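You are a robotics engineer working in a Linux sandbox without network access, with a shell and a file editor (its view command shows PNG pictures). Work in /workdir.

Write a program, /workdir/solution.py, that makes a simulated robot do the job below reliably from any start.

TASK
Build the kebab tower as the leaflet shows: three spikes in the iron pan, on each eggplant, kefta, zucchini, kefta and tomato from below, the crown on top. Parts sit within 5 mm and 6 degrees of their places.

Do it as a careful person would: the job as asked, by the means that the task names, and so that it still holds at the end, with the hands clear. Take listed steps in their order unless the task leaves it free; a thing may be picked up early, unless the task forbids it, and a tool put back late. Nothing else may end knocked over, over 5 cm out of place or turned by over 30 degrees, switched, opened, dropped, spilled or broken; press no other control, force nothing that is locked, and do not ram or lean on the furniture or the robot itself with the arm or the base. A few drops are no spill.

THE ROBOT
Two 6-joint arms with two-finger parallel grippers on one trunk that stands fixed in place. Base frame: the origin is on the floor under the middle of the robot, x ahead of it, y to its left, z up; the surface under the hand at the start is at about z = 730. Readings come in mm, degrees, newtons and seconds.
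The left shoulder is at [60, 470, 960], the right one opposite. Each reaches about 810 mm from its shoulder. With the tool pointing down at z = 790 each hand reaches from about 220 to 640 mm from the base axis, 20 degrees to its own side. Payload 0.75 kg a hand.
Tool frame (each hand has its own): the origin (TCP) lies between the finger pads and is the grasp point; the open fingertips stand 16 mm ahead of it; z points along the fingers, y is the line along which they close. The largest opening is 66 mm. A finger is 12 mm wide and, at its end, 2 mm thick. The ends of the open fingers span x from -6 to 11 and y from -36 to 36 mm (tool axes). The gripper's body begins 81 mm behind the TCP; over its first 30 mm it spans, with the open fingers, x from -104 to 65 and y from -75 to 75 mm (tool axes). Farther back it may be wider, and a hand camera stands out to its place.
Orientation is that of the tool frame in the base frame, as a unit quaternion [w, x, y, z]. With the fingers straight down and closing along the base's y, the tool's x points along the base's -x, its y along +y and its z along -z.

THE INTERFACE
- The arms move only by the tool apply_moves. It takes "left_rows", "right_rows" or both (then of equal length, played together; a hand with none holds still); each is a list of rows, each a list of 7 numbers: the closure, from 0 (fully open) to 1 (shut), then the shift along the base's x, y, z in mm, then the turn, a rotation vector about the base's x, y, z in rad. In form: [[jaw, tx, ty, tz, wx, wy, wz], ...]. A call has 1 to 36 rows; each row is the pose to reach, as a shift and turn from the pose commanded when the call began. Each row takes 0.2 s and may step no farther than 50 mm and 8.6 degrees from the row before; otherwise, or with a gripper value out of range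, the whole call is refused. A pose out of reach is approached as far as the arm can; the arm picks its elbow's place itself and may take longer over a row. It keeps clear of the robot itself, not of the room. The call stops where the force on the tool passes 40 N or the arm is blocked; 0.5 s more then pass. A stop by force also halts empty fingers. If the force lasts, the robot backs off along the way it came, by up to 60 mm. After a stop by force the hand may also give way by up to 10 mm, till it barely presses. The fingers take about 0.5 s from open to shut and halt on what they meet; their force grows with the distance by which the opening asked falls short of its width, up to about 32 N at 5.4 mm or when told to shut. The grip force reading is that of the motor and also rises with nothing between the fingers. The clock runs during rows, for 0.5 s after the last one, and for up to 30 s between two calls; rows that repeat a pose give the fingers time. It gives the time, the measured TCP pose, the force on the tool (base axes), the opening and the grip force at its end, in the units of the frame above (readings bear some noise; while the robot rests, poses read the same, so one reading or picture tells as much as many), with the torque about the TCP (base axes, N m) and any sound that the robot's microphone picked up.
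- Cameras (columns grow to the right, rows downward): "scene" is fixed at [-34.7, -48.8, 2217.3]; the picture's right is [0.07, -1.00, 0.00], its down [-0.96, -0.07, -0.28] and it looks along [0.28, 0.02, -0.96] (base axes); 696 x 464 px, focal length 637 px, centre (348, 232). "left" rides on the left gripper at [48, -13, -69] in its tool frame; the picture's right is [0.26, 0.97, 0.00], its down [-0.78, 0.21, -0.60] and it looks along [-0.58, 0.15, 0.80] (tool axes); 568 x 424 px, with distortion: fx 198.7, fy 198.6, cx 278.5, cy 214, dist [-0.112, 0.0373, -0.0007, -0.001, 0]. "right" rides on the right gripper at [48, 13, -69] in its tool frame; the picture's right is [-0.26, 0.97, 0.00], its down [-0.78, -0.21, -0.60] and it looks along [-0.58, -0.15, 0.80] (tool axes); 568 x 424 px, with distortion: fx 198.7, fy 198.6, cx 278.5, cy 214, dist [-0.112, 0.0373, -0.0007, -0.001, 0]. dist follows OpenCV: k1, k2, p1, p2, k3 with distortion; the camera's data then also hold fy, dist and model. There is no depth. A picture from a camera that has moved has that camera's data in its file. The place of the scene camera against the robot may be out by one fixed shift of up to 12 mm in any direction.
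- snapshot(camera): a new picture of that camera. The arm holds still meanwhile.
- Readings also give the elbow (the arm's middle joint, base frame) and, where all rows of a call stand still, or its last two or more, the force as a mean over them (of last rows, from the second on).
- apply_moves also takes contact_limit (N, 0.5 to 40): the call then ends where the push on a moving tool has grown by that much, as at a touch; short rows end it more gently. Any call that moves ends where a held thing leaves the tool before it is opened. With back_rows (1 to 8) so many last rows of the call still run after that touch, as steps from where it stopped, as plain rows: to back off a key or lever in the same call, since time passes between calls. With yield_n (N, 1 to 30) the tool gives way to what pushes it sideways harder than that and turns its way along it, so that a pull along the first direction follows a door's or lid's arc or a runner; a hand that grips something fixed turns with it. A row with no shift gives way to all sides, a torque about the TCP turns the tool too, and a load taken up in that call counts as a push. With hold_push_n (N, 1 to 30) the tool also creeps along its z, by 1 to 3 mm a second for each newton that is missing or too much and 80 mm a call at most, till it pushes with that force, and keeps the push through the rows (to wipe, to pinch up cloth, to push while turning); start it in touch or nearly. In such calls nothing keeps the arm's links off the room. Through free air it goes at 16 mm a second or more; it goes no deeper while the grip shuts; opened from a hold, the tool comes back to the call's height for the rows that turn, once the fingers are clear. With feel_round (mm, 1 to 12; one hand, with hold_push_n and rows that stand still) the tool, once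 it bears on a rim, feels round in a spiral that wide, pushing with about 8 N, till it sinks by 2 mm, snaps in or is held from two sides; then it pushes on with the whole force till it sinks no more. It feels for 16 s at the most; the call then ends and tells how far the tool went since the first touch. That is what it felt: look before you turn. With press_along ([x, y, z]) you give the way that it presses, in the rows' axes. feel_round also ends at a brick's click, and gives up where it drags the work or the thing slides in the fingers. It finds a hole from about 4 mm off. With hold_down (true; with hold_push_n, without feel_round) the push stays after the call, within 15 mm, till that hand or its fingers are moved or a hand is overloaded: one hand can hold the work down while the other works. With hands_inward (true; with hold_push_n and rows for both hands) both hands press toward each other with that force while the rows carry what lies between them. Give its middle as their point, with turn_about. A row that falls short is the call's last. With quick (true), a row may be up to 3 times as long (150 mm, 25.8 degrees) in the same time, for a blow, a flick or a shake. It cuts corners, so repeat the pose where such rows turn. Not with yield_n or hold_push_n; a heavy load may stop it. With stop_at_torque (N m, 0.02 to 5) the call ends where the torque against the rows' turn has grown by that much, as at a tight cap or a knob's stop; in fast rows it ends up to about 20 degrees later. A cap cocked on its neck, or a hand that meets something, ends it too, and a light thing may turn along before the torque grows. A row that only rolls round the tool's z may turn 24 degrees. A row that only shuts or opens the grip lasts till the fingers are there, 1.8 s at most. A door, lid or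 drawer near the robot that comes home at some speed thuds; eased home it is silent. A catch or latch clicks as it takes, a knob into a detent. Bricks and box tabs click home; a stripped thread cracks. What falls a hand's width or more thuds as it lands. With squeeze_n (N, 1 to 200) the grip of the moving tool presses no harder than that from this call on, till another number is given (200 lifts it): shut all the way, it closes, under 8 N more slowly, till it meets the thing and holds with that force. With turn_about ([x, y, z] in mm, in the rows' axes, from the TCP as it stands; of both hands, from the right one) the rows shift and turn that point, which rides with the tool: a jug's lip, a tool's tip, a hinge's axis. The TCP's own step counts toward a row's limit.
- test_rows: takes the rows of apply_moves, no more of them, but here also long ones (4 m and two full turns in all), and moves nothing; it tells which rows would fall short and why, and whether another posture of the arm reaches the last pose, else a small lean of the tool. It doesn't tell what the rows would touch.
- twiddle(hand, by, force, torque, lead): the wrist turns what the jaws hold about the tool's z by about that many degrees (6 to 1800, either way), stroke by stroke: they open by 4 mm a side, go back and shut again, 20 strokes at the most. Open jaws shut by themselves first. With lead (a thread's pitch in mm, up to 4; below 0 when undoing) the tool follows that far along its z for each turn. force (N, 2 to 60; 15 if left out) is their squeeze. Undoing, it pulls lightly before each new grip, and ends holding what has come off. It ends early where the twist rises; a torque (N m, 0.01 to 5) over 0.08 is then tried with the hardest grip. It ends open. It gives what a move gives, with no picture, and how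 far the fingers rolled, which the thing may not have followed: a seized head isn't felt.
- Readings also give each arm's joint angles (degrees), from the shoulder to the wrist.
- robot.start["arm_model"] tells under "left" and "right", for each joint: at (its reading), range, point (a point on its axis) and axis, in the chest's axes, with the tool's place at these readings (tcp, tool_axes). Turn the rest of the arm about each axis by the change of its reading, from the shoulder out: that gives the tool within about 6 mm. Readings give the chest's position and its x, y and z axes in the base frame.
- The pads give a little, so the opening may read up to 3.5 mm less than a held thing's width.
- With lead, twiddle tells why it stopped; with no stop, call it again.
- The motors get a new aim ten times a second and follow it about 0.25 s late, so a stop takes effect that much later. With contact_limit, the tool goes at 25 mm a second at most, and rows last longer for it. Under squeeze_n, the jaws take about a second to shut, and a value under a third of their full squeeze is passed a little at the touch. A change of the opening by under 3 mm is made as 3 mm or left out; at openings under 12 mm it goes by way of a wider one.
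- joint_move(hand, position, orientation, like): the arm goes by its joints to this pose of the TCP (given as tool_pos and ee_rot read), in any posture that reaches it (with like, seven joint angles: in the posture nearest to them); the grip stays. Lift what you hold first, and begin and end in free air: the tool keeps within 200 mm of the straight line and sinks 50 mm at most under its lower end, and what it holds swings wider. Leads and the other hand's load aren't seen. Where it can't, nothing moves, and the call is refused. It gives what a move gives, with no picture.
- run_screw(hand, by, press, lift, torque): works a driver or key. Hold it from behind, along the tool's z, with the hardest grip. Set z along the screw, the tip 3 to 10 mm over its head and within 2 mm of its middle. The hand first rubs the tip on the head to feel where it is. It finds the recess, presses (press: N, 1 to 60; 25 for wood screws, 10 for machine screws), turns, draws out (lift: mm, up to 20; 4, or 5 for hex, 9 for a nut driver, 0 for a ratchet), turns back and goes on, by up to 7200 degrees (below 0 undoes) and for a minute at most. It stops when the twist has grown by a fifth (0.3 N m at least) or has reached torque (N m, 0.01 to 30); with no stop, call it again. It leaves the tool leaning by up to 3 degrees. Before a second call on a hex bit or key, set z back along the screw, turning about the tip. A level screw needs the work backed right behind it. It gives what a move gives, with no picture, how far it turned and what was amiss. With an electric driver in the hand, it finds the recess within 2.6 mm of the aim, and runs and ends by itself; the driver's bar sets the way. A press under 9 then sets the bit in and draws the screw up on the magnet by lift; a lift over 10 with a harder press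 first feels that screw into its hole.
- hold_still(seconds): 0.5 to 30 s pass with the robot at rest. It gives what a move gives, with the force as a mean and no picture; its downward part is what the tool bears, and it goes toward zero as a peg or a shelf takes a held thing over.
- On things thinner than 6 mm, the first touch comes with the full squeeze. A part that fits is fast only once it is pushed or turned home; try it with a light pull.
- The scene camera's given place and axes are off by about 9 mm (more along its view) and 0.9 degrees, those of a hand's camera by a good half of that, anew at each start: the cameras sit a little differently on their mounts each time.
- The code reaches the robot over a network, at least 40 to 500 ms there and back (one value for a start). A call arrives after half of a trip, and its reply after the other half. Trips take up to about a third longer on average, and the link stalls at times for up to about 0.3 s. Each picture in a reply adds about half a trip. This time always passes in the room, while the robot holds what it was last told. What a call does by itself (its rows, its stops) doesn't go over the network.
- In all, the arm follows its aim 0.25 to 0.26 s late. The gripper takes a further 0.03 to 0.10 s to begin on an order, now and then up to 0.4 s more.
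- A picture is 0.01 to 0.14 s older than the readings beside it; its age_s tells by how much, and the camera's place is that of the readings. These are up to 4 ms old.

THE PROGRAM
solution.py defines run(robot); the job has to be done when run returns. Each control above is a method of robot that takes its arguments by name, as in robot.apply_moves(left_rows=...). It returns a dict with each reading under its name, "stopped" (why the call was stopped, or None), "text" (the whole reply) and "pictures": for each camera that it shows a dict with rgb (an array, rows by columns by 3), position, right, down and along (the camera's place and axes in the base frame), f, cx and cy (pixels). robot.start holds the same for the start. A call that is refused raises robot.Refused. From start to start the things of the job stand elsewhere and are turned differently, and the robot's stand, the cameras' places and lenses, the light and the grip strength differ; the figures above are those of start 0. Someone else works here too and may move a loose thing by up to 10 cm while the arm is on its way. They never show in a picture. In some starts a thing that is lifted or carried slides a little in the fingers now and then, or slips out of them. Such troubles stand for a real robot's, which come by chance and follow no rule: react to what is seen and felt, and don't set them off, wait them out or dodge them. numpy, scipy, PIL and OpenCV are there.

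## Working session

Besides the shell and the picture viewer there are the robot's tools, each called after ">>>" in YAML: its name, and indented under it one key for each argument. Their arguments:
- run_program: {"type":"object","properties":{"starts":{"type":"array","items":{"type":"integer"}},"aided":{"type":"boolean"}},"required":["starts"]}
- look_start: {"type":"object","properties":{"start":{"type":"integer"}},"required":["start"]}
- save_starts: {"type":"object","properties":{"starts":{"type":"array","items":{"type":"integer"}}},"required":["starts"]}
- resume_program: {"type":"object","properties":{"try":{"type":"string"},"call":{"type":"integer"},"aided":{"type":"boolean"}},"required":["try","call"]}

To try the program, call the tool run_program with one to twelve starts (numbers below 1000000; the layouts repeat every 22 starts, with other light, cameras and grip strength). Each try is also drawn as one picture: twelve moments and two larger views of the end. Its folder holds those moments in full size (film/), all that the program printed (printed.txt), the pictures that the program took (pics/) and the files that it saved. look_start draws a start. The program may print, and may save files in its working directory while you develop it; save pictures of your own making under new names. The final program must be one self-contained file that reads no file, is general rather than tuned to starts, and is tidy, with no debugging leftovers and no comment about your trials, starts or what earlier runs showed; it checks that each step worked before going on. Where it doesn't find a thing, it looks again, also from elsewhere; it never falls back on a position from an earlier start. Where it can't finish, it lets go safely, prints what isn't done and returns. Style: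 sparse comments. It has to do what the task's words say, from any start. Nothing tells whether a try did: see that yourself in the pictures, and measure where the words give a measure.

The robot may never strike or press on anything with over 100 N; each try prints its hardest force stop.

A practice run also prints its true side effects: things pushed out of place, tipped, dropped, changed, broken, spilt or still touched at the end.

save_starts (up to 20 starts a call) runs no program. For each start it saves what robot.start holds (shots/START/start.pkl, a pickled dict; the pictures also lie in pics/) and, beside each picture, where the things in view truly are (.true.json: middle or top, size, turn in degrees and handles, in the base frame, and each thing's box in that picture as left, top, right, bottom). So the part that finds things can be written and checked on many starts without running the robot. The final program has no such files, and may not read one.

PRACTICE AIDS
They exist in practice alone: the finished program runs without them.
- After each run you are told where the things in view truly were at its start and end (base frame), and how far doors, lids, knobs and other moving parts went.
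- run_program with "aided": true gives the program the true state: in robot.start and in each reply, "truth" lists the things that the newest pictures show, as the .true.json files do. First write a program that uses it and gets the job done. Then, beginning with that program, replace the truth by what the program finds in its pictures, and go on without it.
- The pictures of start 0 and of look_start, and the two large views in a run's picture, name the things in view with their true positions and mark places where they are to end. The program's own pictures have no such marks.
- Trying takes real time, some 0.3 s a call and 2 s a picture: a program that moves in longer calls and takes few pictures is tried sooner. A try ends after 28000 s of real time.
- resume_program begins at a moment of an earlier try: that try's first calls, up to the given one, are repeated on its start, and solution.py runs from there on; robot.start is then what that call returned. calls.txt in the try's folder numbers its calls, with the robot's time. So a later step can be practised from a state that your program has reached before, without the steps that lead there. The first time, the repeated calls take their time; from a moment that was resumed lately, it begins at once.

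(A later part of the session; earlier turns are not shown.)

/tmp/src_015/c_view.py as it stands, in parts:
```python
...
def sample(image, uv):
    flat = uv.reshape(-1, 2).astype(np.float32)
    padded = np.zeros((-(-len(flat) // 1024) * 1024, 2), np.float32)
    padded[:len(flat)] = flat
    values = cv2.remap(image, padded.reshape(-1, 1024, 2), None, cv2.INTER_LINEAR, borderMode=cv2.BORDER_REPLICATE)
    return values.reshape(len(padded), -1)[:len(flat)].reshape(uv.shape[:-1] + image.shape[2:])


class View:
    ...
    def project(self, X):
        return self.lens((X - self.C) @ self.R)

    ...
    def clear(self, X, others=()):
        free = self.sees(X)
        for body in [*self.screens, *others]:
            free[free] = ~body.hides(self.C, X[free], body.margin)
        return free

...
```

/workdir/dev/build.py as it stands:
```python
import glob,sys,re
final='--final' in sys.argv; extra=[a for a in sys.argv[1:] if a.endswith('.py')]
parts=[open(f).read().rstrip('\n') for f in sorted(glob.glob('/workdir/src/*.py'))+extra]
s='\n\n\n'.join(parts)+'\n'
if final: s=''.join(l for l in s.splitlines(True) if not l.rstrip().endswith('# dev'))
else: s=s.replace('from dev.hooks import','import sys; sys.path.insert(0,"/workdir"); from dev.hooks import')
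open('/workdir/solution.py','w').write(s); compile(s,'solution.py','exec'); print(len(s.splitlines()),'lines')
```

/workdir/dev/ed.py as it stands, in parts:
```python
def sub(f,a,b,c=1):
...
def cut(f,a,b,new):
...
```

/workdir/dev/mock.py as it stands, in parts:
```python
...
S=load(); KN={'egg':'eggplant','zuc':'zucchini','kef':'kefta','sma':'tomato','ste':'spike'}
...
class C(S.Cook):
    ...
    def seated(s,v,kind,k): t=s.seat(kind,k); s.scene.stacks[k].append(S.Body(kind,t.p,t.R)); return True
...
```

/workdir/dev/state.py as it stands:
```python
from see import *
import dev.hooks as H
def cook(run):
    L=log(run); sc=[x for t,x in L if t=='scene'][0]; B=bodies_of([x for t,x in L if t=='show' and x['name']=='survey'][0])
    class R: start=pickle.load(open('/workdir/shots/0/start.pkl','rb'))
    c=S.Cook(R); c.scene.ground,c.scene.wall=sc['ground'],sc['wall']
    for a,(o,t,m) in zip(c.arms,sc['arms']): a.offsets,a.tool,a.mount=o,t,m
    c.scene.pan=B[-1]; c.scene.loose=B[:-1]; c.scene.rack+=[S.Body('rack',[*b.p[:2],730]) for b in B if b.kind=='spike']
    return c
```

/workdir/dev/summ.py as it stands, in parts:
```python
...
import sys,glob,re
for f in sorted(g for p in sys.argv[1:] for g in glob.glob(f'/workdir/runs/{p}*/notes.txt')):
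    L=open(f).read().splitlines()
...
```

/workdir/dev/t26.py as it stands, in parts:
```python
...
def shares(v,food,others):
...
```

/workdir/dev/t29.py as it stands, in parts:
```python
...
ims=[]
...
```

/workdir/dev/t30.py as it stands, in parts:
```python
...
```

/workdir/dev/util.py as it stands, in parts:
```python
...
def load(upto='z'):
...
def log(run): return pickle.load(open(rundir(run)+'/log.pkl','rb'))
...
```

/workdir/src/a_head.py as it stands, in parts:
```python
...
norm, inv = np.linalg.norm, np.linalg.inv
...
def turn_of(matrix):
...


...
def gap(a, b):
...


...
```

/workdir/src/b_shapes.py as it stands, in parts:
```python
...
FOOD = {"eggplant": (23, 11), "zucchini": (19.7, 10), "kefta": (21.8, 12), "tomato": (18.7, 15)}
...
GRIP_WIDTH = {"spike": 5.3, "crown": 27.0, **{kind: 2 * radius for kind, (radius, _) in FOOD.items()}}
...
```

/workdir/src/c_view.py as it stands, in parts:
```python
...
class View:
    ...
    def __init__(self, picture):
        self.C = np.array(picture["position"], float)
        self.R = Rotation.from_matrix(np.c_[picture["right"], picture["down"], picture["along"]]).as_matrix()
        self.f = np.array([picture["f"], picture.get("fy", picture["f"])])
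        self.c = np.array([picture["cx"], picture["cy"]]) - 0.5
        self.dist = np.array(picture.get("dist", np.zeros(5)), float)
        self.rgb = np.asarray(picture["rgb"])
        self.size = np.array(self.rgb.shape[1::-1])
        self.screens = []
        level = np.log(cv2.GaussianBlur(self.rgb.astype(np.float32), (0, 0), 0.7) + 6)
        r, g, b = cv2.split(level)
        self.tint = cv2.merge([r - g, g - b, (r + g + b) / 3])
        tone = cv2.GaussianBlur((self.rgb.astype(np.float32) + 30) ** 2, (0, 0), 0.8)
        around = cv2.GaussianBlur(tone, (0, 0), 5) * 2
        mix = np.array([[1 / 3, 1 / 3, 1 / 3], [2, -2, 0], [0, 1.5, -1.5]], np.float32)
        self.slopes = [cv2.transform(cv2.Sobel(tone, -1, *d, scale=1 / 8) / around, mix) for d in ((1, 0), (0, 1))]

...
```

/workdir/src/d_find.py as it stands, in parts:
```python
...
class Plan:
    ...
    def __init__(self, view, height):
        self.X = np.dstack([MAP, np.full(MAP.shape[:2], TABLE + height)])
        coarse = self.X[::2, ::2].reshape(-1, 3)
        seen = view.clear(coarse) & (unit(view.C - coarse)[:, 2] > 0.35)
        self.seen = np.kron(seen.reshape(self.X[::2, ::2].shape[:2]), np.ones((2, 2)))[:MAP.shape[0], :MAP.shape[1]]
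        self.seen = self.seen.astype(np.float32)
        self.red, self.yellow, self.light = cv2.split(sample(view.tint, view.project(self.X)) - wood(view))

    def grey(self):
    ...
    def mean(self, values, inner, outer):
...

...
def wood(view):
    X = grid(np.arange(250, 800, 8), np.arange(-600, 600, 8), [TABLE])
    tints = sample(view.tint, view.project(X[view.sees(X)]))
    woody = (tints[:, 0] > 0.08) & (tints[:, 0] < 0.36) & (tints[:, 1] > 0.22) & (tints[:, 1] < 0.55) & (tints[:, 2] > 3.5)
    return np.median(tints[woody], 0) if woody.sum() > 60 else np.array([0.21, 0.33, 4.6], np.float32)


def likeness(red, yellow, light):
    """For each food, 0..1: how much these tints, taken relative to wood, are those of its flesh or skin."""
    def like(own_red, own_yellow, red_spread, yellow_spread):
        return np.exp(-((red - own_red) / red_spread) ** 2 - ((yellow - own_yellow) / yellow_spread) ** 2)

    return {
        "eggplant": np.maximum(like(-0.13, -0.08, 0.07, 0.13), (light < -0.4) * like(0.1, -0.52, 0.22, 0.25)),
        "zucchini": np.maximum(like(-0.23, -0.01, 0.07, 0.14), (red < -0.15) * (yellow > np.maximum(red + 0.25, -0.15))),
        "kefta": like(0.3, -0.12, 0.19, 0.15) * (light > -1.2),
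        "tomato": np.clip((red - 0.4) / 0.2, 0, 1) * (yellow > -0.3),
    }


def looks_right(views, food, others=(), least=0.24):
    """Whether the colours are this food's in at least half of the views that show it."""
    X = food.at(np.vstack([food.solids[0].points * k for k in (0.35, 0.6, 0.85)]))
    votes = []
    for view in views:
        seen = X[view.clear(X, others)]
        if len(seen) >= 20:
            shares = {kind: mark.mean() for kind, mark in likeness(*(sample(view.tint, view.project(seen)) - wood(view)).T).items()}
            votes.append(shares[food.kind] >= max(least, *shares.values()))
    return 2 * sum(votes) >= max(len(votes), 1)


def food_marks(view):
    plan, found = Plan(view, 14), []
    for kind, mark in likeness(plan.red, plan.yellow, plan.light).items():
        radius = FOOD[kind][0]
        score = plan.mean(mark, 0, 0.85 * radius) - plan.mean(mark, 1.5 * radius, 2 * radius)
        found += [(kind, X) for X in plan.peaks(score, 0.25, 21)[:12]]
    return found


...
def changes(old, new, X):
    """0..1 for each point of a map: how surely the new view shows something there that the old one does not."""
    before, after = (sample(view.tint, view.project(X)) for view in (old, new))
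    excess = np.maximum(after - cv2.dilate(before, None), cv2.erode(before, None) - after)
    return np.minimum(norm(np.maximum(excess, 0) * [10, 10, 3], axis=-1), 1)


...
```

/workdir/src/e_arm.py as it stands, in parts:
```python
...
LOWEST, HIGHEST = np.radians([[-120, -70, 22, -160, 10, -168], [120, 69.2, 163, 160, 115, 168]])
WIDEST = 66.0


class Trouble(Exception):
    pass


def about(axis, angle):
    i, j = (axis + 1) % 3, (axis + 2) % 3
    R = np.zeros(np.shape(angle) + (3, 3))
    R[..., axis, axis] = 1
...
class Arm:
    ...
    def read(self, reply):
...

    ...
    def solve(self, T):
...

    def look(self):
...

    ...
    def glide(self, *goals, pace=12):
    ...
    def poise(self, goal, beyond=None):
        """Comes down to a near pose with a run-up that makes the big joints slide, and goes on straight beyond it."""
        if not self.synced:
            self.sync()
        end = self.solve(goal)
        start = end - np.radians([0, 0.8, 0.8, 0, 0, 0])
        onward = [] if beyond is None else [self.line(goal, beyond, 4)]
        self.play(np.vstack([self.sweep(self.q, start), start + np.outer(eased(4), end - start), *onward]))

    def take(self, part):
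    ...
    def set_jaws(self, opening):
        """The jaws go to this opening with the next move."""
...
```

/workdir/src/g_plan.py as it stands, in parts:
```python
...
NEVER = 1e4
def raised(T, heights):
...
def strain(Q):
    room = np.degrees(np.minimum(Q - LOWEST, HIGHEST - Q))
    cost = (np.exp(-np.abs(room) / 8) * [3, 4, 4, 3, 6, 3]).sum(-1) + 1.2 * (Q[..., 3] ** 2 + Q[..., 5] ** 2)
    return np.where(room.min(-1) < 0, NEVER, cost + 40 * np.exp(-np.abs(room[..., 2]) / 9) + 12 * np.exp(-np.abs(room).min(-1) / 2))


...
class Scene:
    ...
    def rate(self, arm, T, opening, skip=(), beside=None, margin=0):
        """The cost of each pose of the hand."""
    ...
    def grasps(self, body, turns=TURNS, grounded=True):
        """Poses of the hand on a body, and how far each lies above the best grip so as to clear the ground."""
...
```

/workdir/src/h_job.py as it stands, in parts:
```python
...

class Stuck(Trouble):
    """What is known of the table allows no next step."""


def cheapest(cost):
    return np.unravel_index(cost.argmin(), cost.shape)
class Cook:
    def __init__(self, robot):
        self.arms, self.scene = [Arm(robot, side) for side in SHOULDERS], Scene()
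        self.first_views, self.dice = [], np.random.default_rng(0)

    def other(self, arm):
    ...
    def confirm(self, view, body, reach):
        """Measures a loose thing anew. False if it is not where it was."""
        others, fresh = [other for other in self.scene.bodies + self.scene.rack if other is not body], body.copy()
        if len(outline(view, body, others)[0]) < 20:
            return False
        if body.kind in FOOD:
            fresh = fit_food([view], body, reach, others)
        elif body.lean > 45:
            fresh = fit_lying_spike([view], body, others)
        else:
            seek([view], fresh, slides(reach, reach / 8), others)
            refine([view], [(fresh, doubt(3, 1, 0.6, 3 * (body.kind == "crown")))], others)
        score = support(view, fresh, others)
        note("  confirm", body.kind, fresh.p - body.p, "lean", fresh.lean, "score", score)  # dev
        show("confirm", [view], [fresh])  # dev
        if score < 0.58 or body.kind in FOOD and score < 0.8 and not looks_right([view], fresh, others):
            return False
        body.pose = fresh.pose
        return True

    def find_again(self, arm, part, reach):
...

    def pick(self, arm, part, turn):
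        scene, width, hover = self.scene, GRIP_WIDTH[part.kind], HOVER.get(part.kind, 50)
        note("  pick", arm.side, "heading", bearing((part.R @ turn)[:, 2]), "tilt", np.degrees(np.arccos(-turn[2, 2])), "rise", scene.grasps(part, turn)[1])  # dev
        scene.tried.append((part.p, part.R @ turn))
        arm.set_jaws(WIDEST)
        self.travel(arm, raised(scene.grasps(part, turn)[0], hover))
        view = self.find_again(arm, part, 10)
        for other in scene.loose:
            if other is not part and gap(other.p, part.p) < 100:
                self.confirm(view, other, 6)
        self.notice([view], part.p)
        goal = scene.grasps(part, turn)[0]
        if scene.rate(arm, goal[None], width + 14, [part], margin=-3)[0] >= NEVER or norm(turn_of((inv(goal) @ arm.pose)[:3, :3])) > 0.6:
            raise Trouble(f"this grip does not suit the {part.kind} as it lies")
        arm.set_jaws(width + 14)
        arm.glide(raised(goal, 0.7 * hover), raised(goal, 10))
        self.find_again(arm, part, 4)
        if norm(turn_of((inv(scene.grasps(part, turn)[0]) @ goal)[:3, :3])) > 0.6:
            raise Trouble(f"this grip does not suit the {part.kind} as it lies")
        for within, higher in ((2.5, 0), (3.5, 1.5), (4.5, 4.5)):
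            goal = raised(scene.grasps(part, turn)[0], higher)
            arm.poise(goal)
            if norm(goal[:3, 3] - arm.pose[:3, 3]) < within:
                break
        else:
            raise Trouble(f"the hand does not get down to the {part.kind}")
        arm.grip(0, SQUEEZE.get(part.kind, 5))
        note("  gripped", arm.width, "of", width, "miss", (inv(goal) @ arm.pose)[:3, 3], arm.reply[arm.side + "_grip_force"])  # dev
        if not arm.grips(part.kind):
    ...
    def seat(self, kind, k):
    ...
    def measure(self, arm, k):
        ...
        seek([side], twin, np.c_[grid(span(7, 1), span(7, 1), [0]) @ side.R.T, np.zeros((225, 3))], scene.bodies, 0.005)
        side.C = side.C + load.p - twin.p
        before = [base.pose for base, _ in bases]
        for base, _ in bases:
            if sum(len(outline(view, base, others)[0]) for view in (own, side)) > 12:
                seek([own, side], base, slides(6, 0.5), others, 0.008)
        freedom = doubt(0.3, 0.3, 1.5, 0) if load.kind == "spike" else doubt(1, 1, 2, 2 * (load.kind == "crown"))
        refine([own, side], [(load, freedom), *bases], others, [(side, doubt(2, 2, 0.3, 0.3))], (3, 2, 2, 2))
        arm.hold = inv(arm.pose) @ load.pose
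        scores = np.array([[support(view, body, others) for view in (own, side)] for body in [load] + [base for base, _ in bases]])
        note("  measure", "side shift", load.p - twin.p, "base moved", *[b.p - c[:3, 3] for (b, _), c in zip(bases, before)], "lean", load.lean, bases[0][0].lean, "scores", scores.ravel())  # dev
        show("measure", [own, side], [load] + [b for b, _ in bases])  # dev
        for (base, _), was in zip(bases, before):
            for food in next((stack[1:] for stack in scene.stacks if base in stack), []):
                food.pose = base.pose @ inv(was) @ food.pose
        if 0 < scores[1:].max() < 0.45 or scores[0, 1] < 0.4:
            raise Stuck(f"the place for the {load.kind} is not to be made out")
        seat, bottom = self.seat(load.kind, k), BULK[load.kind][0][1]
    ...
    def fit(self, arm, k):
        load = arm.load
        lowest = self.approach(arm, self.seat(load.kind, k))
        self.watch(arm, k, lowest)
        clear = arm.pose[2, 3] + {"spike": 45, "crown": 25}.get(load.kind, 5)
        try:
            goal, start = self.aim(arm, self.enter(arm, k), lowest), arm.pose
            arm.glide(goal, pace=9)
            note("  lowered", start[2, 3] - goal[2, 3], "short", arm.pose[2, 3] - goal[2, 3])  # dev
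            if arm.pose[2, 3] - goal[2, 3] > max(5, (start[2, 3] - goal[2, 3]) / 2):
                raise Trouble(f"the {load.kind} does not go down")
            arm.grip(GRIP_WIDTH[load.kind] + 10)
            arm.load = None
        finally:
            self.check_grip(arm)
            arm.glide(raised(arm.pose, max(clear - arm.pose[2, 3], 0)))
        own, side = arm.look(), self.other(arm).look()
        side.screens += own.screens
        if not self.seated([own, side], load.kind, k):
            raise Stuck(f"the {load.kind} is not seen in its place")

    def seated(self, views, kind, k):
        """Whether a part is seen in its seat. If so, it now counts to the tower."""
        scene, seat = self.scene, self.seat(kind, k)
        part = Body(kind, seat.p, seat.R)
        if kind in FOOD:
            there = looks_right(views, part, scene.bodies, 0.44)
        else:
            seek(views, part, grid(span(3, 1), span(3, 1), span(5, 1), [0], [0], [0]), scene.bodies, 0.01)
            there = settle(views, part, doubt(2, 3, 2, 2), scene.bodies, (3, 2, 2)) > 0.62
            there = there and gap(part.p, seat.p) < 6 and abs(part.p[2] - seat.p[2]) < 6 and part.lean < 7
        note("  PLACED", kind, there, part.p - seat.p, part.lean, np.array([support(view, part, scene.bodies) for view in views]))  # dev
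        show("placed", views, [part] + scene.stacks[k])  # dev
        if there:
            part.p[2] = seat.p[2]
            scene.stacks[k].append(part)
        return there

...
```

View /workdir/v/a.png

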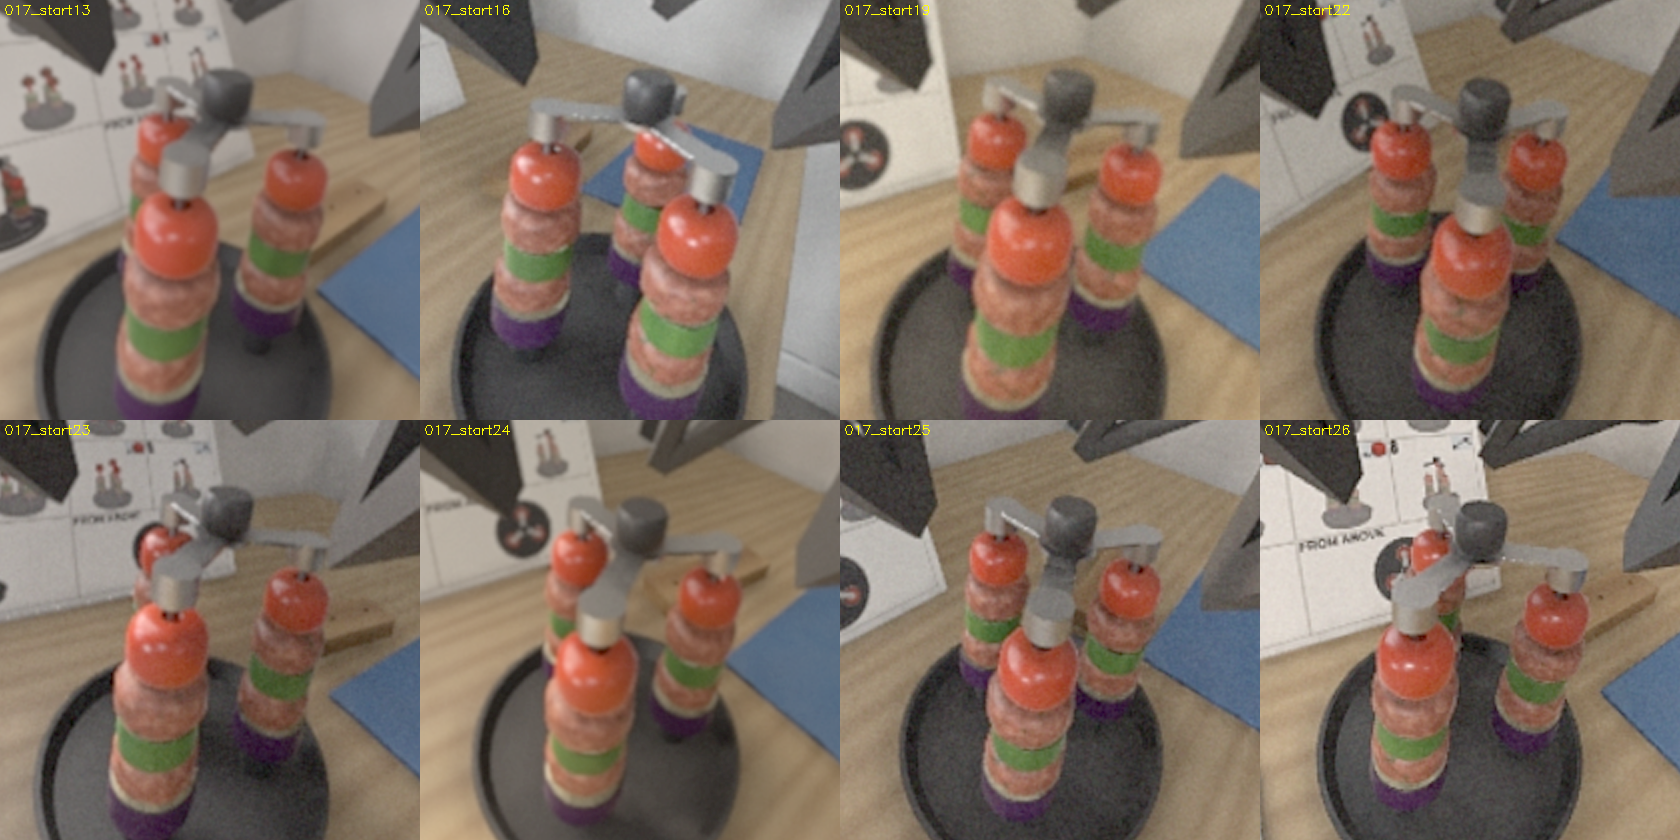

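```bash
cd /workdir/dev; cat > t36.py <<'EOF'
from state import *
import re
rows=[]
for d in sorted(glob.glob('/workdir/runs/01[3457]*')):
    run=d.split('/')[-1]
    try: L=log(run); N=open(d+'/notes.txt').read().splitlines()
    except Exception: continue
    ev=[(int(re.match(r'\[c(\d+)',l).group(1)),l) for l in N if l.startswith('[c')]
    plays=[x for t,x in L if t=='play' and x['load']]
    for i,(c,l) in enumerate(ev):
        if ' approach cost' in l:
            j=next((k for k in range(i+1,len(ev)) if re.search('PLACED|TROUBLE|approach|FETCH|confirm',ev[k][1])),None)
            if j is None: continue
            m=sum(' measure ' in e for _,e in ev[i:j])
            if not m: continue
            Q=[np.degrees(x['goal'][2]) for x in plays if c<x['call']<=ev[j][0]]
            rows.append((Q[0],min(Q),m,'TROUBLE' in ev[j][1],plays[[x['call']>c for x in plays].index(True)]['load'],run,float(l.split('cost ')[1].split()[0])))
A=np.array([r[:4] for r in rows],float)
for lo,hi in((0,35),(35,42),(42,50),(50,60),(60,75),(75,100),(100,170)):
    s=(A[:,0]>=lo)&(A[:,0]<hi); print(lo,hi,s.sum(),'measures %.2f'%A[s,2].mean(),'trouble',A[s,3].sum(),'drop %.1f max %.1f'%((A[s,0]-A[s,1]).mean(),(A[s,0]-A[s,1]).max()))
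for r in rows:
    if r[1]<36 or r[2]>4: print(np.round(r[:2]),r[2:])
EOF
python3 t36.py
```

```text
0 35 12 measures 2.92 trouble 2.0 drop 3.4 max 18.7
35 42 25 measures 2.56 trouble 0.0 drop 1.2 max 13.9
42 50 58 measures 2.90 trouble 2.0 drop 2.2 max 36.4
50 60 68 measures 2.53 trouble 1.0 drop 0.7 max 21.0
60 75 109 measures 2.50 trouble 0.0 drop 3.5 max 39.0
75 100 121 measures 2.58 trouble 2.0 drop 9.7 max 78.1
100 170 6 measures 2.00 trouble 0.0 drop 30.2 max 55.9
[82. 82.] (5, False, 'spike', '013_start6', 0.4)
[80. 80.] (6, False, 'crown', '013_start6', 0.3)
[46. 46.] (5, False, 'crown', '013_start7', 1.93)
[30. 11.] (1, True, 'spike', '014_start13', 17.35)
[40. 26.] (3, False, 'kefta', '014_start14', 15.52)
[37. 35.] (3, False, 'tomato', '014_start14', 11.02)
[30. 30.] (2, False, 'tomato', '014_start9', 19.07)
[44. 36.] (4, False, 'tomato', '014_start9', 6.3)
[40. 28.] (3, False, 'tomato', '014_start9', 10.11)
[45. 34.] (5, False, 'tomato', '015_start10', 6.03)
[71. 71.] (5, False, 'crown', '015_start11', 1.3)
[23. 23.] (2, False, 'eggplant', '015_start17', 44.86)
[72. 36.] (5, False, 'kefta', '015_start17', 29.44)
[85. 11.] (12, True, 'zucchini', '015_start17', 56.01)
[35. 35.] (2, False, 'zucchini', '015_start17', 23.23)
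[74. 35.] (2, False, 'kefta', '015_start17', 15.39)
[33. 33.] (3, False, 'tomato', '015_start17', 19.99)
[32. 32.] (2, False, 'eggplant', '015_start18', 18.12)
[36. 36.] (2, False, 'zucchini', '015_start19', 17.51)
[68. 36.] (3, False, 'eggplant', '017_start13', 29.68)
[35. 35.] (3, False, 'kefta', '017_start13', 13.15)
[89. 11.] (5, True, 'tomato', '017_start13', 15.71)
[25. 11.] (7, True, 'tomato', '017_start13', 27.61)
[52. 52.] (5, False, 'crown', '017_start13', 1.59)
[44. 26.] (3, False, 'tomato', '017_start19', 10.88)
[63. 32.] (2, False, 'tomato', '017_start19', 13.78)
[35. 35.] (2, False, 'kefta', '017_start22', 12.2)
[43. 36.] (5, False, 'tomato', '017_start22', 6.76)
[48. 11.] (7, True, 'tomato', '017_start23', 5.64)
[92. 33.] (4, False, 'eggplant', '017_start25', 45.32)
[25. 25.] (4, False, 'kefta', '017_start25', 37.07)
[24. 24.] (3, False, 'kefta', '017_start25', 31.76)
[31. 23.] (3, False, 'tomato', '017_start25', 18.11)
[49. 38.] (5, False, 'tomato', '017_start25', 4.77)
[34. 34.] (3, False, 'eggplant', '017_start26', 28.3)
```

```bash
cd /workdir/dev; cat mock.py; cat ed.py; cat x4.py x5.py
```

```text
# planner dry run on true layouts with an ideal arm and no vision
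from util import *
import dev.hooks as H, traceback
S=load(); KN={'egg':'eggplant','zuc':'zucchini','kef':'kefta','sma':'tomato','ste':'spike'}
class Fake:
    Refused=KeyError
    def __init__(s,st):
        s.start=st; s.T={}; s.w={'left':66,'right':66}; s.rows=0; s.hold={}
        for h in s.w:
            w,x,y,z=st[h+'_ee_rot']; s.T[h]=S.pose(st[h+'_tool_pos'],S.Rotation.from_quat([x,y,z,w]).as_matrix())
    def reply(s):
        r={'stopped':None,'text':''}
        for h,T in s.T.items():
            x,y,z,w=S.Rotation.from_matrix(T[:3,:3]).as_quat(); r.update({h+'_ee_rot':[w,x,y,z],h+'_tool_pos':T[:3,3],h+'_grip_width':s.w[h],h+'_joint angles':[0]*7,h+'_force':0,h+'_grip_force':0})
        return r
    def apply_moves(s,**k):
        for h in s.w:
            if h+'_rows' in k:
                R=np.array(k[h+'_rows']); assert len(R)<=36; s.rows+=len(R)
                d=np.diff(np.vstack([np.zeros(7),R]),axis=0); assert S.norm(d[:,1:4],axis=1).max()<46,('step',d)
                M=S.rot(np.vstack([np.zeros(3),R[:,4:]])); a=np.degrees(S.norm(S.turn_of(M[1:]@M[:-1].transpose(0,2,1)),axis=1)).max(); assert a<8,a
                s.T[h]=S.pose(s.T[h][:3,3]+R[-1,1:4],M[-1]@s.T[h][:3,:3]); s.w[h]=66*(1-R[-1,0]) if R[-1,0]<1 else s.next
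        return s.reply()
    def joint_move(s,**k): return s.reply()
S.Arm.give=lambda s,q:(q*0,q*0)
class C(S.Cook):
    def confirm(s,v,b,r): s.arms[0].robot.next=S.GRIP_WIDTH[b.kind]-1; return True
    def follow_load(s,a,v): pass
    def notice(s,*a): pass
    def recover(s,*a): raise KeyError([n for n in H.NOTES if 'TROUBLE' in n])
    def seated(s,v,kind,k): t=s.seat(kind,k); s.scene.stacks[k].append(S.Body(kind,t.p,t.R)); return True
    def measure(s,a,k):
        seat=s.seat(a.load.kind,k); return seat,(a.load.p-seat.p)@seat.R
class V: screens=[]
S.Arm.look=lambda s:V(); S.refine=lambda *a,**k:0; S.support=lambda *a:0; S.show=lambda *a:0
for s in map(int,sys.argv[1:]):
    H.NOTES.clear(); r=Fake(pickle.load(open(f'/workdir/shots/{s}/start.pkl','rb'))); c=C(r); sc=c.scene; t0=time.time()
    for t in truth(s):
        p=np.array(t['centre'],float); k=KN.get(t['name'][:3])
        if t['name'][:3]=='iro': sc.pan=S.Body('pan',[*p[:2],730],S.spin(t['yaw']-30))
        elif k=='spike' and t['size'][2]==172: sc.loose.append(S.Body(k,[*p[:2],734])); sc.rack.append(S.Body('rack',[*p[:2],730]))
        elif k in S.FOOD: sc.loose.append(S.Body(k,[*p[:2],730+S.FOOD[k][1]]))
    sp=[b for b in sc.loose if b.kind=='spike']
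    if len(sp)==2: sc.loose.append(S.Body('spike',sp[1].p+(sp[1].p-sp[0].p)*(1 if S.gap(sp[0].p,sp[1].p)<70 else -.5)))
    sc.loose.append(S.Body('crown',[650,-450,730],S.spin(17*s)))
    rng=np.random.default_rng(s)
    for k,n in (('eggplant',3),('zucchini',3),('tomato',3),('kefta',6)):
        while sum(b.kind==k for b in sc.loose)<n:
            p=np.array([rng.uniform(280,640),rng.uniform(100,420),730+S.FOOD[k][1]])
            if all(b.distance(p)>50 for b in sc.bodies): sc.loose.append(S.Body(k,p))
    c.prepare=lambda:[c.travel(a,S.rest_pose(a)) for a in c.arms]
    try: S.print=lambda *a:0; c.build(); res='ok'
    except S.Trouble as e: res=str(e)
    except KeyError as e: res=str(e); pickle.dump(([(b.kind,b.pose) for b in sc.loose],),open(f'/tmp/mock{s}.pkl','wb'))
    except Exception: res=traceback.format_exc()
    hs=[int(float(n.split('height ')[1].split()[0])) for n in H.NOTES if 'approach' in n]
    print(s,res,'relays',sum('RELAY' in n for n in H.NOTES),'rows',r.rows,'t',int(time.time()-t0),hs,flush=True)
    open(f'/tmp/mock{s}.txt','w').write('\n'.join(H.NOTES))
def sub(f,a,b,c=1):
    f=f if '/' in f else [x for x in __import__('glob').glob('/workdir/src/*.py') if x.split('/')[-1][0]==f][0]
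    s=open(f).read(); assert a in s,(f,a); open(f,'w').write(s.replace(a,b,c))
def cut(f,a,b,new):
    f=f if '/' in f else [x for x in __import__('glob').glob('/workdir/src/*.py') if x.split('/')[-1][0]==f][0]
    s=open(f).read(); i=s.index(a); j=s.index(b,i) if b else len(s); open(f,'w').write(s[:i]+new+s[j:])
# fault injection: drop the load part-way through a carry
DROPS = {}
_drive = Cook.drive
def drive(self, arm, goal):
    kind = arm.load and arm.load.kind
    if not hasattr(self, "rng"):
        self.rng, self.carries = np.random.default_rng(int(arm.robot.start["pictures"]["scene"]["rgb"].sum())), Counter()
    if kind and gap(goal[:3, 3], self.scene.pan.p) < 110:
        self.carries[kind] += 1
        if self.carries[kind] in DROPS.get(kind, ()):
            other = self.other(arm)
            route = self.scene.route(arm, goal, balls(other, other.q, other.width, other.load))
            path = np.vstack([arm.sweep(a, b) for a, b in zip(route, route[1:]) if norm(a - b) > 1e-4])
            arm.play(path[:self.rng.integers(1, len(path))])
            note("INJECT drop", kind, arm.load.p)
            arm.grip(arm.width + 9)
            raise Trouble("the held thing left the tool")
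    return _drive(self, arm, goal)
Cook.drive = drive
DROPS.update(spike=(1, 3, 5))
LAYERS_DONE = 0
def build(self):
    self.prepare()
    order = list(np.argsort(-norm(self.scene.pan.at(CORNERS) - SHOULDERS["right"], axis=1)))
    for done in range(3):
        self.add("spike", order[done:])
Cook.build = build
```

```bash
cd /workdir; rm -rf /tmp/src_017; cp -r src /tmp/src_017; cd dev; cat > /tmp/e1.py <<'EOF'
import sys; sys.path.insert(0,'/workdir/dev')
from ed import *
# glare
sub('c','''        self.tint = cv2.merge([r - g, g - b, (r + g + b) / 3])
''','''        glare = (np.minimum(r, g) > np.log(242)) & (np.maximum(r, g) > np.log(255)) & (b < np.log(238))
        self.tint = cv2.merge([r - g, g - b, (r + g + b) / 3, glare.astype(np.float32)])
''')
sub('d','''        self.red, self.yellow, self.light = cv2.split(sample(view.tint, view.project(self.X)) - wood(view))
''','''        self.red, self.yellow, self.light, self.glare = cv2.split(sample(view.tint, view.project(self.X)) - wood(view))
''')
sub('d','''    return np.median(tints[woody], 0) if woody.sum() > 60 else np.array([0.21, 0.33, 4.6], np.float32)''',
'''    return np.median(tints[woody], 0) if woody.sum() > 60 else np.array([0.21, 0.33, 4.6, 0], np.float32)''')
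cut('d','def likeness(','        "kefta": like(','''def likeness(red, yellow, light, glare):
    """For each food, 0..1: how much these tints, taken relative to wood, are those of its flesh or skin."""
    def like(own_red, own_yellow, red_spread, yellow_spread):
        return np.exp(-((red - own_red) / red_spread) ** 2 - ((yellow - own_yellow) / yellow_spread) ** 2)

    return {
        "eggplant": np.max([glare, like(-0.13, -0.08, 0.07, 0.13), (light < -0.4) * like(0.1, -0.52, 0.22, 0.25)], 0),
        "zucchini": np.max([glare, like(-0.23, -0.01, 0.07, 0.14), (red < -0.15) * (yellow > np.maximum(red + 0.25, -0.15))], 0),
''')
sub('d','votes.append(shares[food.kind] >= max(least, *shares.values()))','votes.append(shares[food.kind] >= max(least, 0.85 * max(shares.values())))')
sub('d','likeness(plan.red, plan.yellow, plan.light)','likeness(plan.red, plan.yellow, plan.light, plan.glare)')
sub('d','* [10, 10, 3], axis=-1)','* [10, 10, 3, 0], axis=-1)')
sub('h','''        if score < 0.58 or body.kind in FOOD and score < 0.8 and not looks_right([view], fresh, others):
            return False
''','''        sure = body.kind not in FOOD or score > (0.68 if norm(fresh.p - body.p) < 1.5 else 0.8)
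        if score < 0.58 or not sure and not looks_right([view], fresh, others):
            return False
''')
# stuck next to trouble, reach guard
sub('h','''class Stuck(Trouble):
    """What is known of the table allows no next step."""


''','')
sub('e','''class Trouble(Exception):
    pass
''','''class Trouble(Exception):
    """A step has not worked."""


class Stuck(Trouble):
    """What is known of the table allows no next step."""
''')
sub('e','''        end = self.solve(goal)
        start = end - np.radians([0, 0.8, 0.8, 0, 0, 0])
''','''        end = self.solve(goal)
        start = end - np.radians([0, 0.8, 0.8, 0, 0, 0])
        if end[2] < STRETCHED:
            raise Stuck(f"the {self.side} arm does not reach so far")
''')
sub('e','WIDEST = 66.0','STRETCHED, WIDEST = np.radians(20.5), 66.0')
# side view pose carried over to the seat test
sub('h','''        arm.hold = inv(arm.pose) @ load.pose
        scores =''','''        arm.hold, self.side_pose = inv(arm.pose) @ load.pose, side.pose
        scores =''')
sub('h','''        own, side = arm.look(), self.other(arm).look()
        side.screens += own.screens
        if not self.seated(''','''        own, side = arm.look(), self.other(arm).look()
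        side.pose, side.screens = self.side_pose, side.screens + own.screens
        if not self.seated(''')
sub('h','self.first_views, self.dice = [], np.random.default_rng(0)','self.first_views, self.side_pose, self.dice = [], None, np.random.default_rng(0)')
sub('h','gap(part.p, seat.p) < 6 and abs(part.p[2] - seat.p[2]) < 6 and','gap(part.p, seat.p) < 6.5 and -9 < part.p[2] - seat.p[2] < 5 and')
# one check of the grip for both looks
cut('h','''        goal = scene.grasps(part, turn)[0]
        if scene.rate(arm, goal[None]''','''        for within, higher in''','''        goal = self.grasp(arm, part, turn)
        arm.set_jaws(width + 14)
        arm.glide(raised(goal, 0.7 * hover), raised(goal, 10))
        self.find_again(arm, part, 4)
        best = self.grasp(arm, part, turn)
''')
sub('h','goal = raised(scene.grasps(part, turn)[0], higher)','goal = raised(best, higher)')
sub('h','''    def pick(self, arm, part, turn):
''','''    def grasp(self, arm, part, turn):
        """The hand's pose for this grip, if that still suits the part as it has now been measured."""
        goal = self.scene.grasps(part, turn)[0]
        blocked = self.scene.rate(arm, goal[None], GRIP_WIDTH[part.kind] + 14, [part], margin=-4)[0] >= NEVER
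        if blocked or norm(turn_of((inv(goal) @ arm.pose)[:3, :3])) > 0.6:
            raise Trouble(f"this grip does not suit the {part.kind} as it lies")
        return goal

    def pick(self, arm, part, turn):
''')
EOF
python3 /tmp/e1.py; python3 t30.py 017_start23 276 400 741 eggplant;  python3 t30.py 017_start24 326 175 741 eggplant 66,67
python3 - <<'EOF'
s=open('/workdir/dev/mock.py').read()
s=s.replace("        seat=s.seat(a.load.kind,k); return","        s.side_pose=None; Q3.append(np.degrees(a.q[2])); seat=s.seat(a.load.kind,k); return").replace("class C(S.Cook)","Q3=[]\nclass C(S.Cook)").replace("H.NOTES.clear();","H.NOTES.clear(); Q3.clear();").replace("hs,flush=True)","[h for h in hs if h>66],'q3',np.sort(Q3[::2])[:6].round(),flush=True)")
open('/workdir/dev/mock.py','w').write(s)
EOF
(timeout 500 python3 mock.py 0 1 2 3 4 5 6 7 8 9 > /tmp/m1.txt & timeout 500 python3 mock.py 10 11 12 13 14 15 16 17 18 19 > /tmp/m2.txt; wait); cat /tmp/m1.txt /tmp/m2.txt
```

```text
1 289 [('eggplant', 2), ('zucchini', 2)] [275.09 399.77 739.74] 1.0 True [-0.19 -0.03  0.62  1.  ] [255. 250. 191.] [0.21 0.3  4.84 0.  ] {'eggplant': 1.0, 'zucchini': 1.0, 'kefta': 0.0, 'tomato': 0.0}
3 310 [('eggplant', 2), ('zucchini', 1)] [275.8  399.39 742.05] 0.97 True [-0.2  -0.04  1.11  1.  ] [254. 252. 193.] [0.21 0.3  4.35 0.  ] {'eggplant': 0.88, 'zucchini': 0.83, 'kefta': 0.02, 'tomato': 0.0}
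67 89 [('zucchini', 15)] [325.37 173.48 741.05] 0.72 True [-0.19 -0.18  0.88  0.  ] [213.5 206.  179.5] [0.25 0.37 4.38 0.  ] {'eggplant': 0.28, 'zucchini': 0.26, 'kefta': 0.05, 'tomato': 0.0}
66 110 [('eggplant', 11), ('zucchini', 13)] [325.43 173.93 741.25] 0.88 True [-0.15 -0.04  0.44  1.  ] [254. 242. 185.] [0.2  0.29 5.   0.  ] {'eggplant': 0.77, 'zucchini': 0.69, 'kefta': 0.01, 'tomato': 0.0}
0 ok relays 0 rows 2697 t 70 [] q3 [44. 46. 47. 51. 52. 52.]
1 ok relays 0 rows 2639 t 58 [] q3 [42. 46. 50. 52. 52. 53.]
2 ok relays 0 rows 2764 t 60 [] q3 [44. 46. 48. 48. 50. 52.]
3 ok relays 0 rows 2617 t 42 [89] q3 [36. 38. 39. 41. 43. 44.]
4 ok relays 0 rows 2663 t 41 [] q3 [42. 46. 46. 50. 51. 52.]
5 ok relays 0 rows 2643 t 55 [77] q3 [36. 38. 40. 43. 46. 47.]
6 ok relays 1 rows 2842 t 77 [] q3 [40. 40. 51. 53. 53. 53.]
7 ok relays 0 rows 2626 t 41 [77] q3 [40. 42. 42. 42. 43. 43.]
10 ok relays 0 rows 2741 t 62 [] q3 [45. 47. 51. 53. 54. 54.]
11 ok relays 0 rows 2710 t 55 [] q3 [42. 54. 56. 56. 60. 60.]
12 ok relays 0 rows 2669 t 39 [] q3 [40. 46. 47. 50. 50. 51.]
13 ok relays 0 rows 2657 t 41 [77] q3 [36. 40. 40. 45. 46. 49.]
14 ok relays 0 rows 2672 t 40 [77] q3 [41. 41. 45. 45. 50. 50.]
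15 ok relays 1 rows 2753 t 47 [] q3 [35. 44. 44. 44. 44. 44.]
16 ok relays 0 rows 2656 t 94 [] q3 [49. 59. 63. 63. 71. 72.]
17 ok relays 2 rows 2794 t 55 [89, 78] q3 [32. 36. 36. 37. 37. 38.]
18 ok relays 0 rows 2753 t 57 [] q3 [39. 45. 52. 53. 55. 57.]
```

```bash
cd /workdir/dev; python3 - <<'EOF'
from ed import *
sub('g','40 * np.exp(-np.abs(room[..., 2]) / 9)','40 * np.exp(-np.abs(room[..., 2]) / 14)')
EOF
(timeout 550 python3 mock.py 0 1 3 5 6 7 8 9 > /tmp/m1.txt & timeout 550 python3 mock.py 12 13 14 15 17 18 19 > /tmp/m2.txt; wait); cat /tmp/m1.txt /tmp/m2.txt; grep -h "pick " /tmp/mock{3,13,17}.txt | awk '{print $9}' | sort -n | uniq -c
```

```text
0 ok relays 0 rows 2654 t 73 [] q3 [46. 50. 52. 52. 54. 59.]
1 ok relays 0 rows 2697 t 72 [] q3 [50. 52. 52. 53. 53. 55.]
3 ok relays 0 rows 2578 t 52 [89] q3 [36. 41. 43. 46. 46. 48.]
5 ok relays 0 rows 2709 t 48 [77] q3 [36. 38. 43. 47. 47. 50.]
6 ok relays 1 rows 2981 t 69 [] q3 [48. 49. 61. 61. 61. 63.]
7 ok relays 0 rows 2645 t 50 [77] q3 [42. 43. 43. 52. 52. 54.]
8 ok relays 0 rows 2633 t 46 [] q3 [43. 47. 54. 54. 56. 57.]
9 ok relays 1 rows 2705 t 50 [] q3 [45. 56. 56. 62. 62. 63.]
12 ok relays 0 rows 2627 t 50 [] q3 [40. 49. 50. 51. 55. 55.]
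13 ok relays 0 rows 2750 t 46 [77] q3 [36. 40. 46. 50. 51. 51.]
14 ok relays 0 rows 2660 t 53 [77] q3 [44. 44. 50. 50. 50. 50.]
15 ok relays 0 rows 2556 t 54 [89] q3 [44. 44. 44. 45. 48. 53.]
17 ok relays 2 rows 2726 t 61 [113, 78] q3 [36. 36. 37. 37. 37. 38.]
18 ok relays 0 rows 2702 t 58 [] q3 [39. 45. 53. 57. 59. 61.]
19 ok relays 0 rows 2695 t 64 [] q3 [42. 48. 49. 61. 61. 61.]
      1 20.0
      2 25.0
      7 30.0
     15 35.0
     17 40.0
     10 45.0
      4 50.0
      3 55.0
```

```bash
cd /workdir/dev; (timeout 570 python3 t29.py 017 015_start1 > /tmp/m1.txt & timeout 570 python3 t29.py 013 014 > /tmp/m2.txt; wait); cat /tmp/m1.txt /tmp/m2.txt | cut -c1-230
```

```text
015_start10 19 19 missing [] extra [] lost [] minscore 0.87 maxd 1.0 maxlean 20 t 8
015_start11 19 19 missing [] extra [] lost [] minscore 0.86 maxd 1.5 maxlean 16 t 8
015_start13 19 19 missing [] extra [] lost [] minscore 0.86 maxd 0.9 maxlean 23 t 8
015_start15 19 19 missing [] extra [] lost [] minscore 0.84 maxd 1.3 maxlean 3 t 9
015_start16 18 19 missing [] extra [('tomato', array([338., 331., 747.]), np.float64(1.0))] lost [] minscore 0.84 maxd 1.8 maxlean 89 t 9
015_start17 19 19 missing [] extra [] lost [] minscore 0.85 maxd 2.7 maxlean 19 t 8
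015_start18 19 19 missing [] extra [] lost [] minscore 0.88 maxd 1.4 maxlean 21 t 8
015_start19 18 19 missing [] extra [('tomato', array([697., 291., 746.]), np.float64(1.0))] lost [] minscore 0.89 maxd 1.5 maxlean 12 t 8
017_start13 19 19 missing [] extra [] lost [] minscore 0.87 maxd 0.0 maxlean 24 t 8
017_start16 19 19 missing [] extra [] lost [] minscore 0.85 maxd 0.0 maxlean 89 t 9
017_start19 19 19 missing [] extra [] lost [] minscore 0.85 maxd 0.0 maxlean 7 t 9
017_start22 19 19 missing [] extra [] lost [] minscore 0.82 maxd 0.0 maxlean 13 t 8
017_start23 19 19 missing [] extra [('eggplant', array([275., 400., 741.]), np.float64(1.0))] lost [] minscore 0.85 maxd 0.4 maxlean 3 t 8
017_start24 19 19 missing [] extra [] lost [] minscore 0.89 maxd 0.0 maxlean 17 t 9
017_start25 19 19 missing [] extra [] lost [] minscore 0.86 maxd 0.0 maxlean 23 t 8
017_start26 19 19 missing [] extra [] lost [] minscore 0.90 maxd 0.0 maxlean 16 t 8Traceback (most recent call last):
  File "/workdir/dev/t29.py", line 6, in <module>
    P=pics(run); x=[x for t,x in log(run) if t=='show' and x['name']=='survey'][0]
                   ~~~~~~~~~~~~~~~~~~~~~~~~~~~~~~~~~~~~~~~~~~~~~~~~~~~~~~~~~~~~^^^
IndexError: list index out of range
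```

```bash
cd /workdir; python3 dev/build.py dev/x4.py dev/x5.py
```

```text
1695 lines
```

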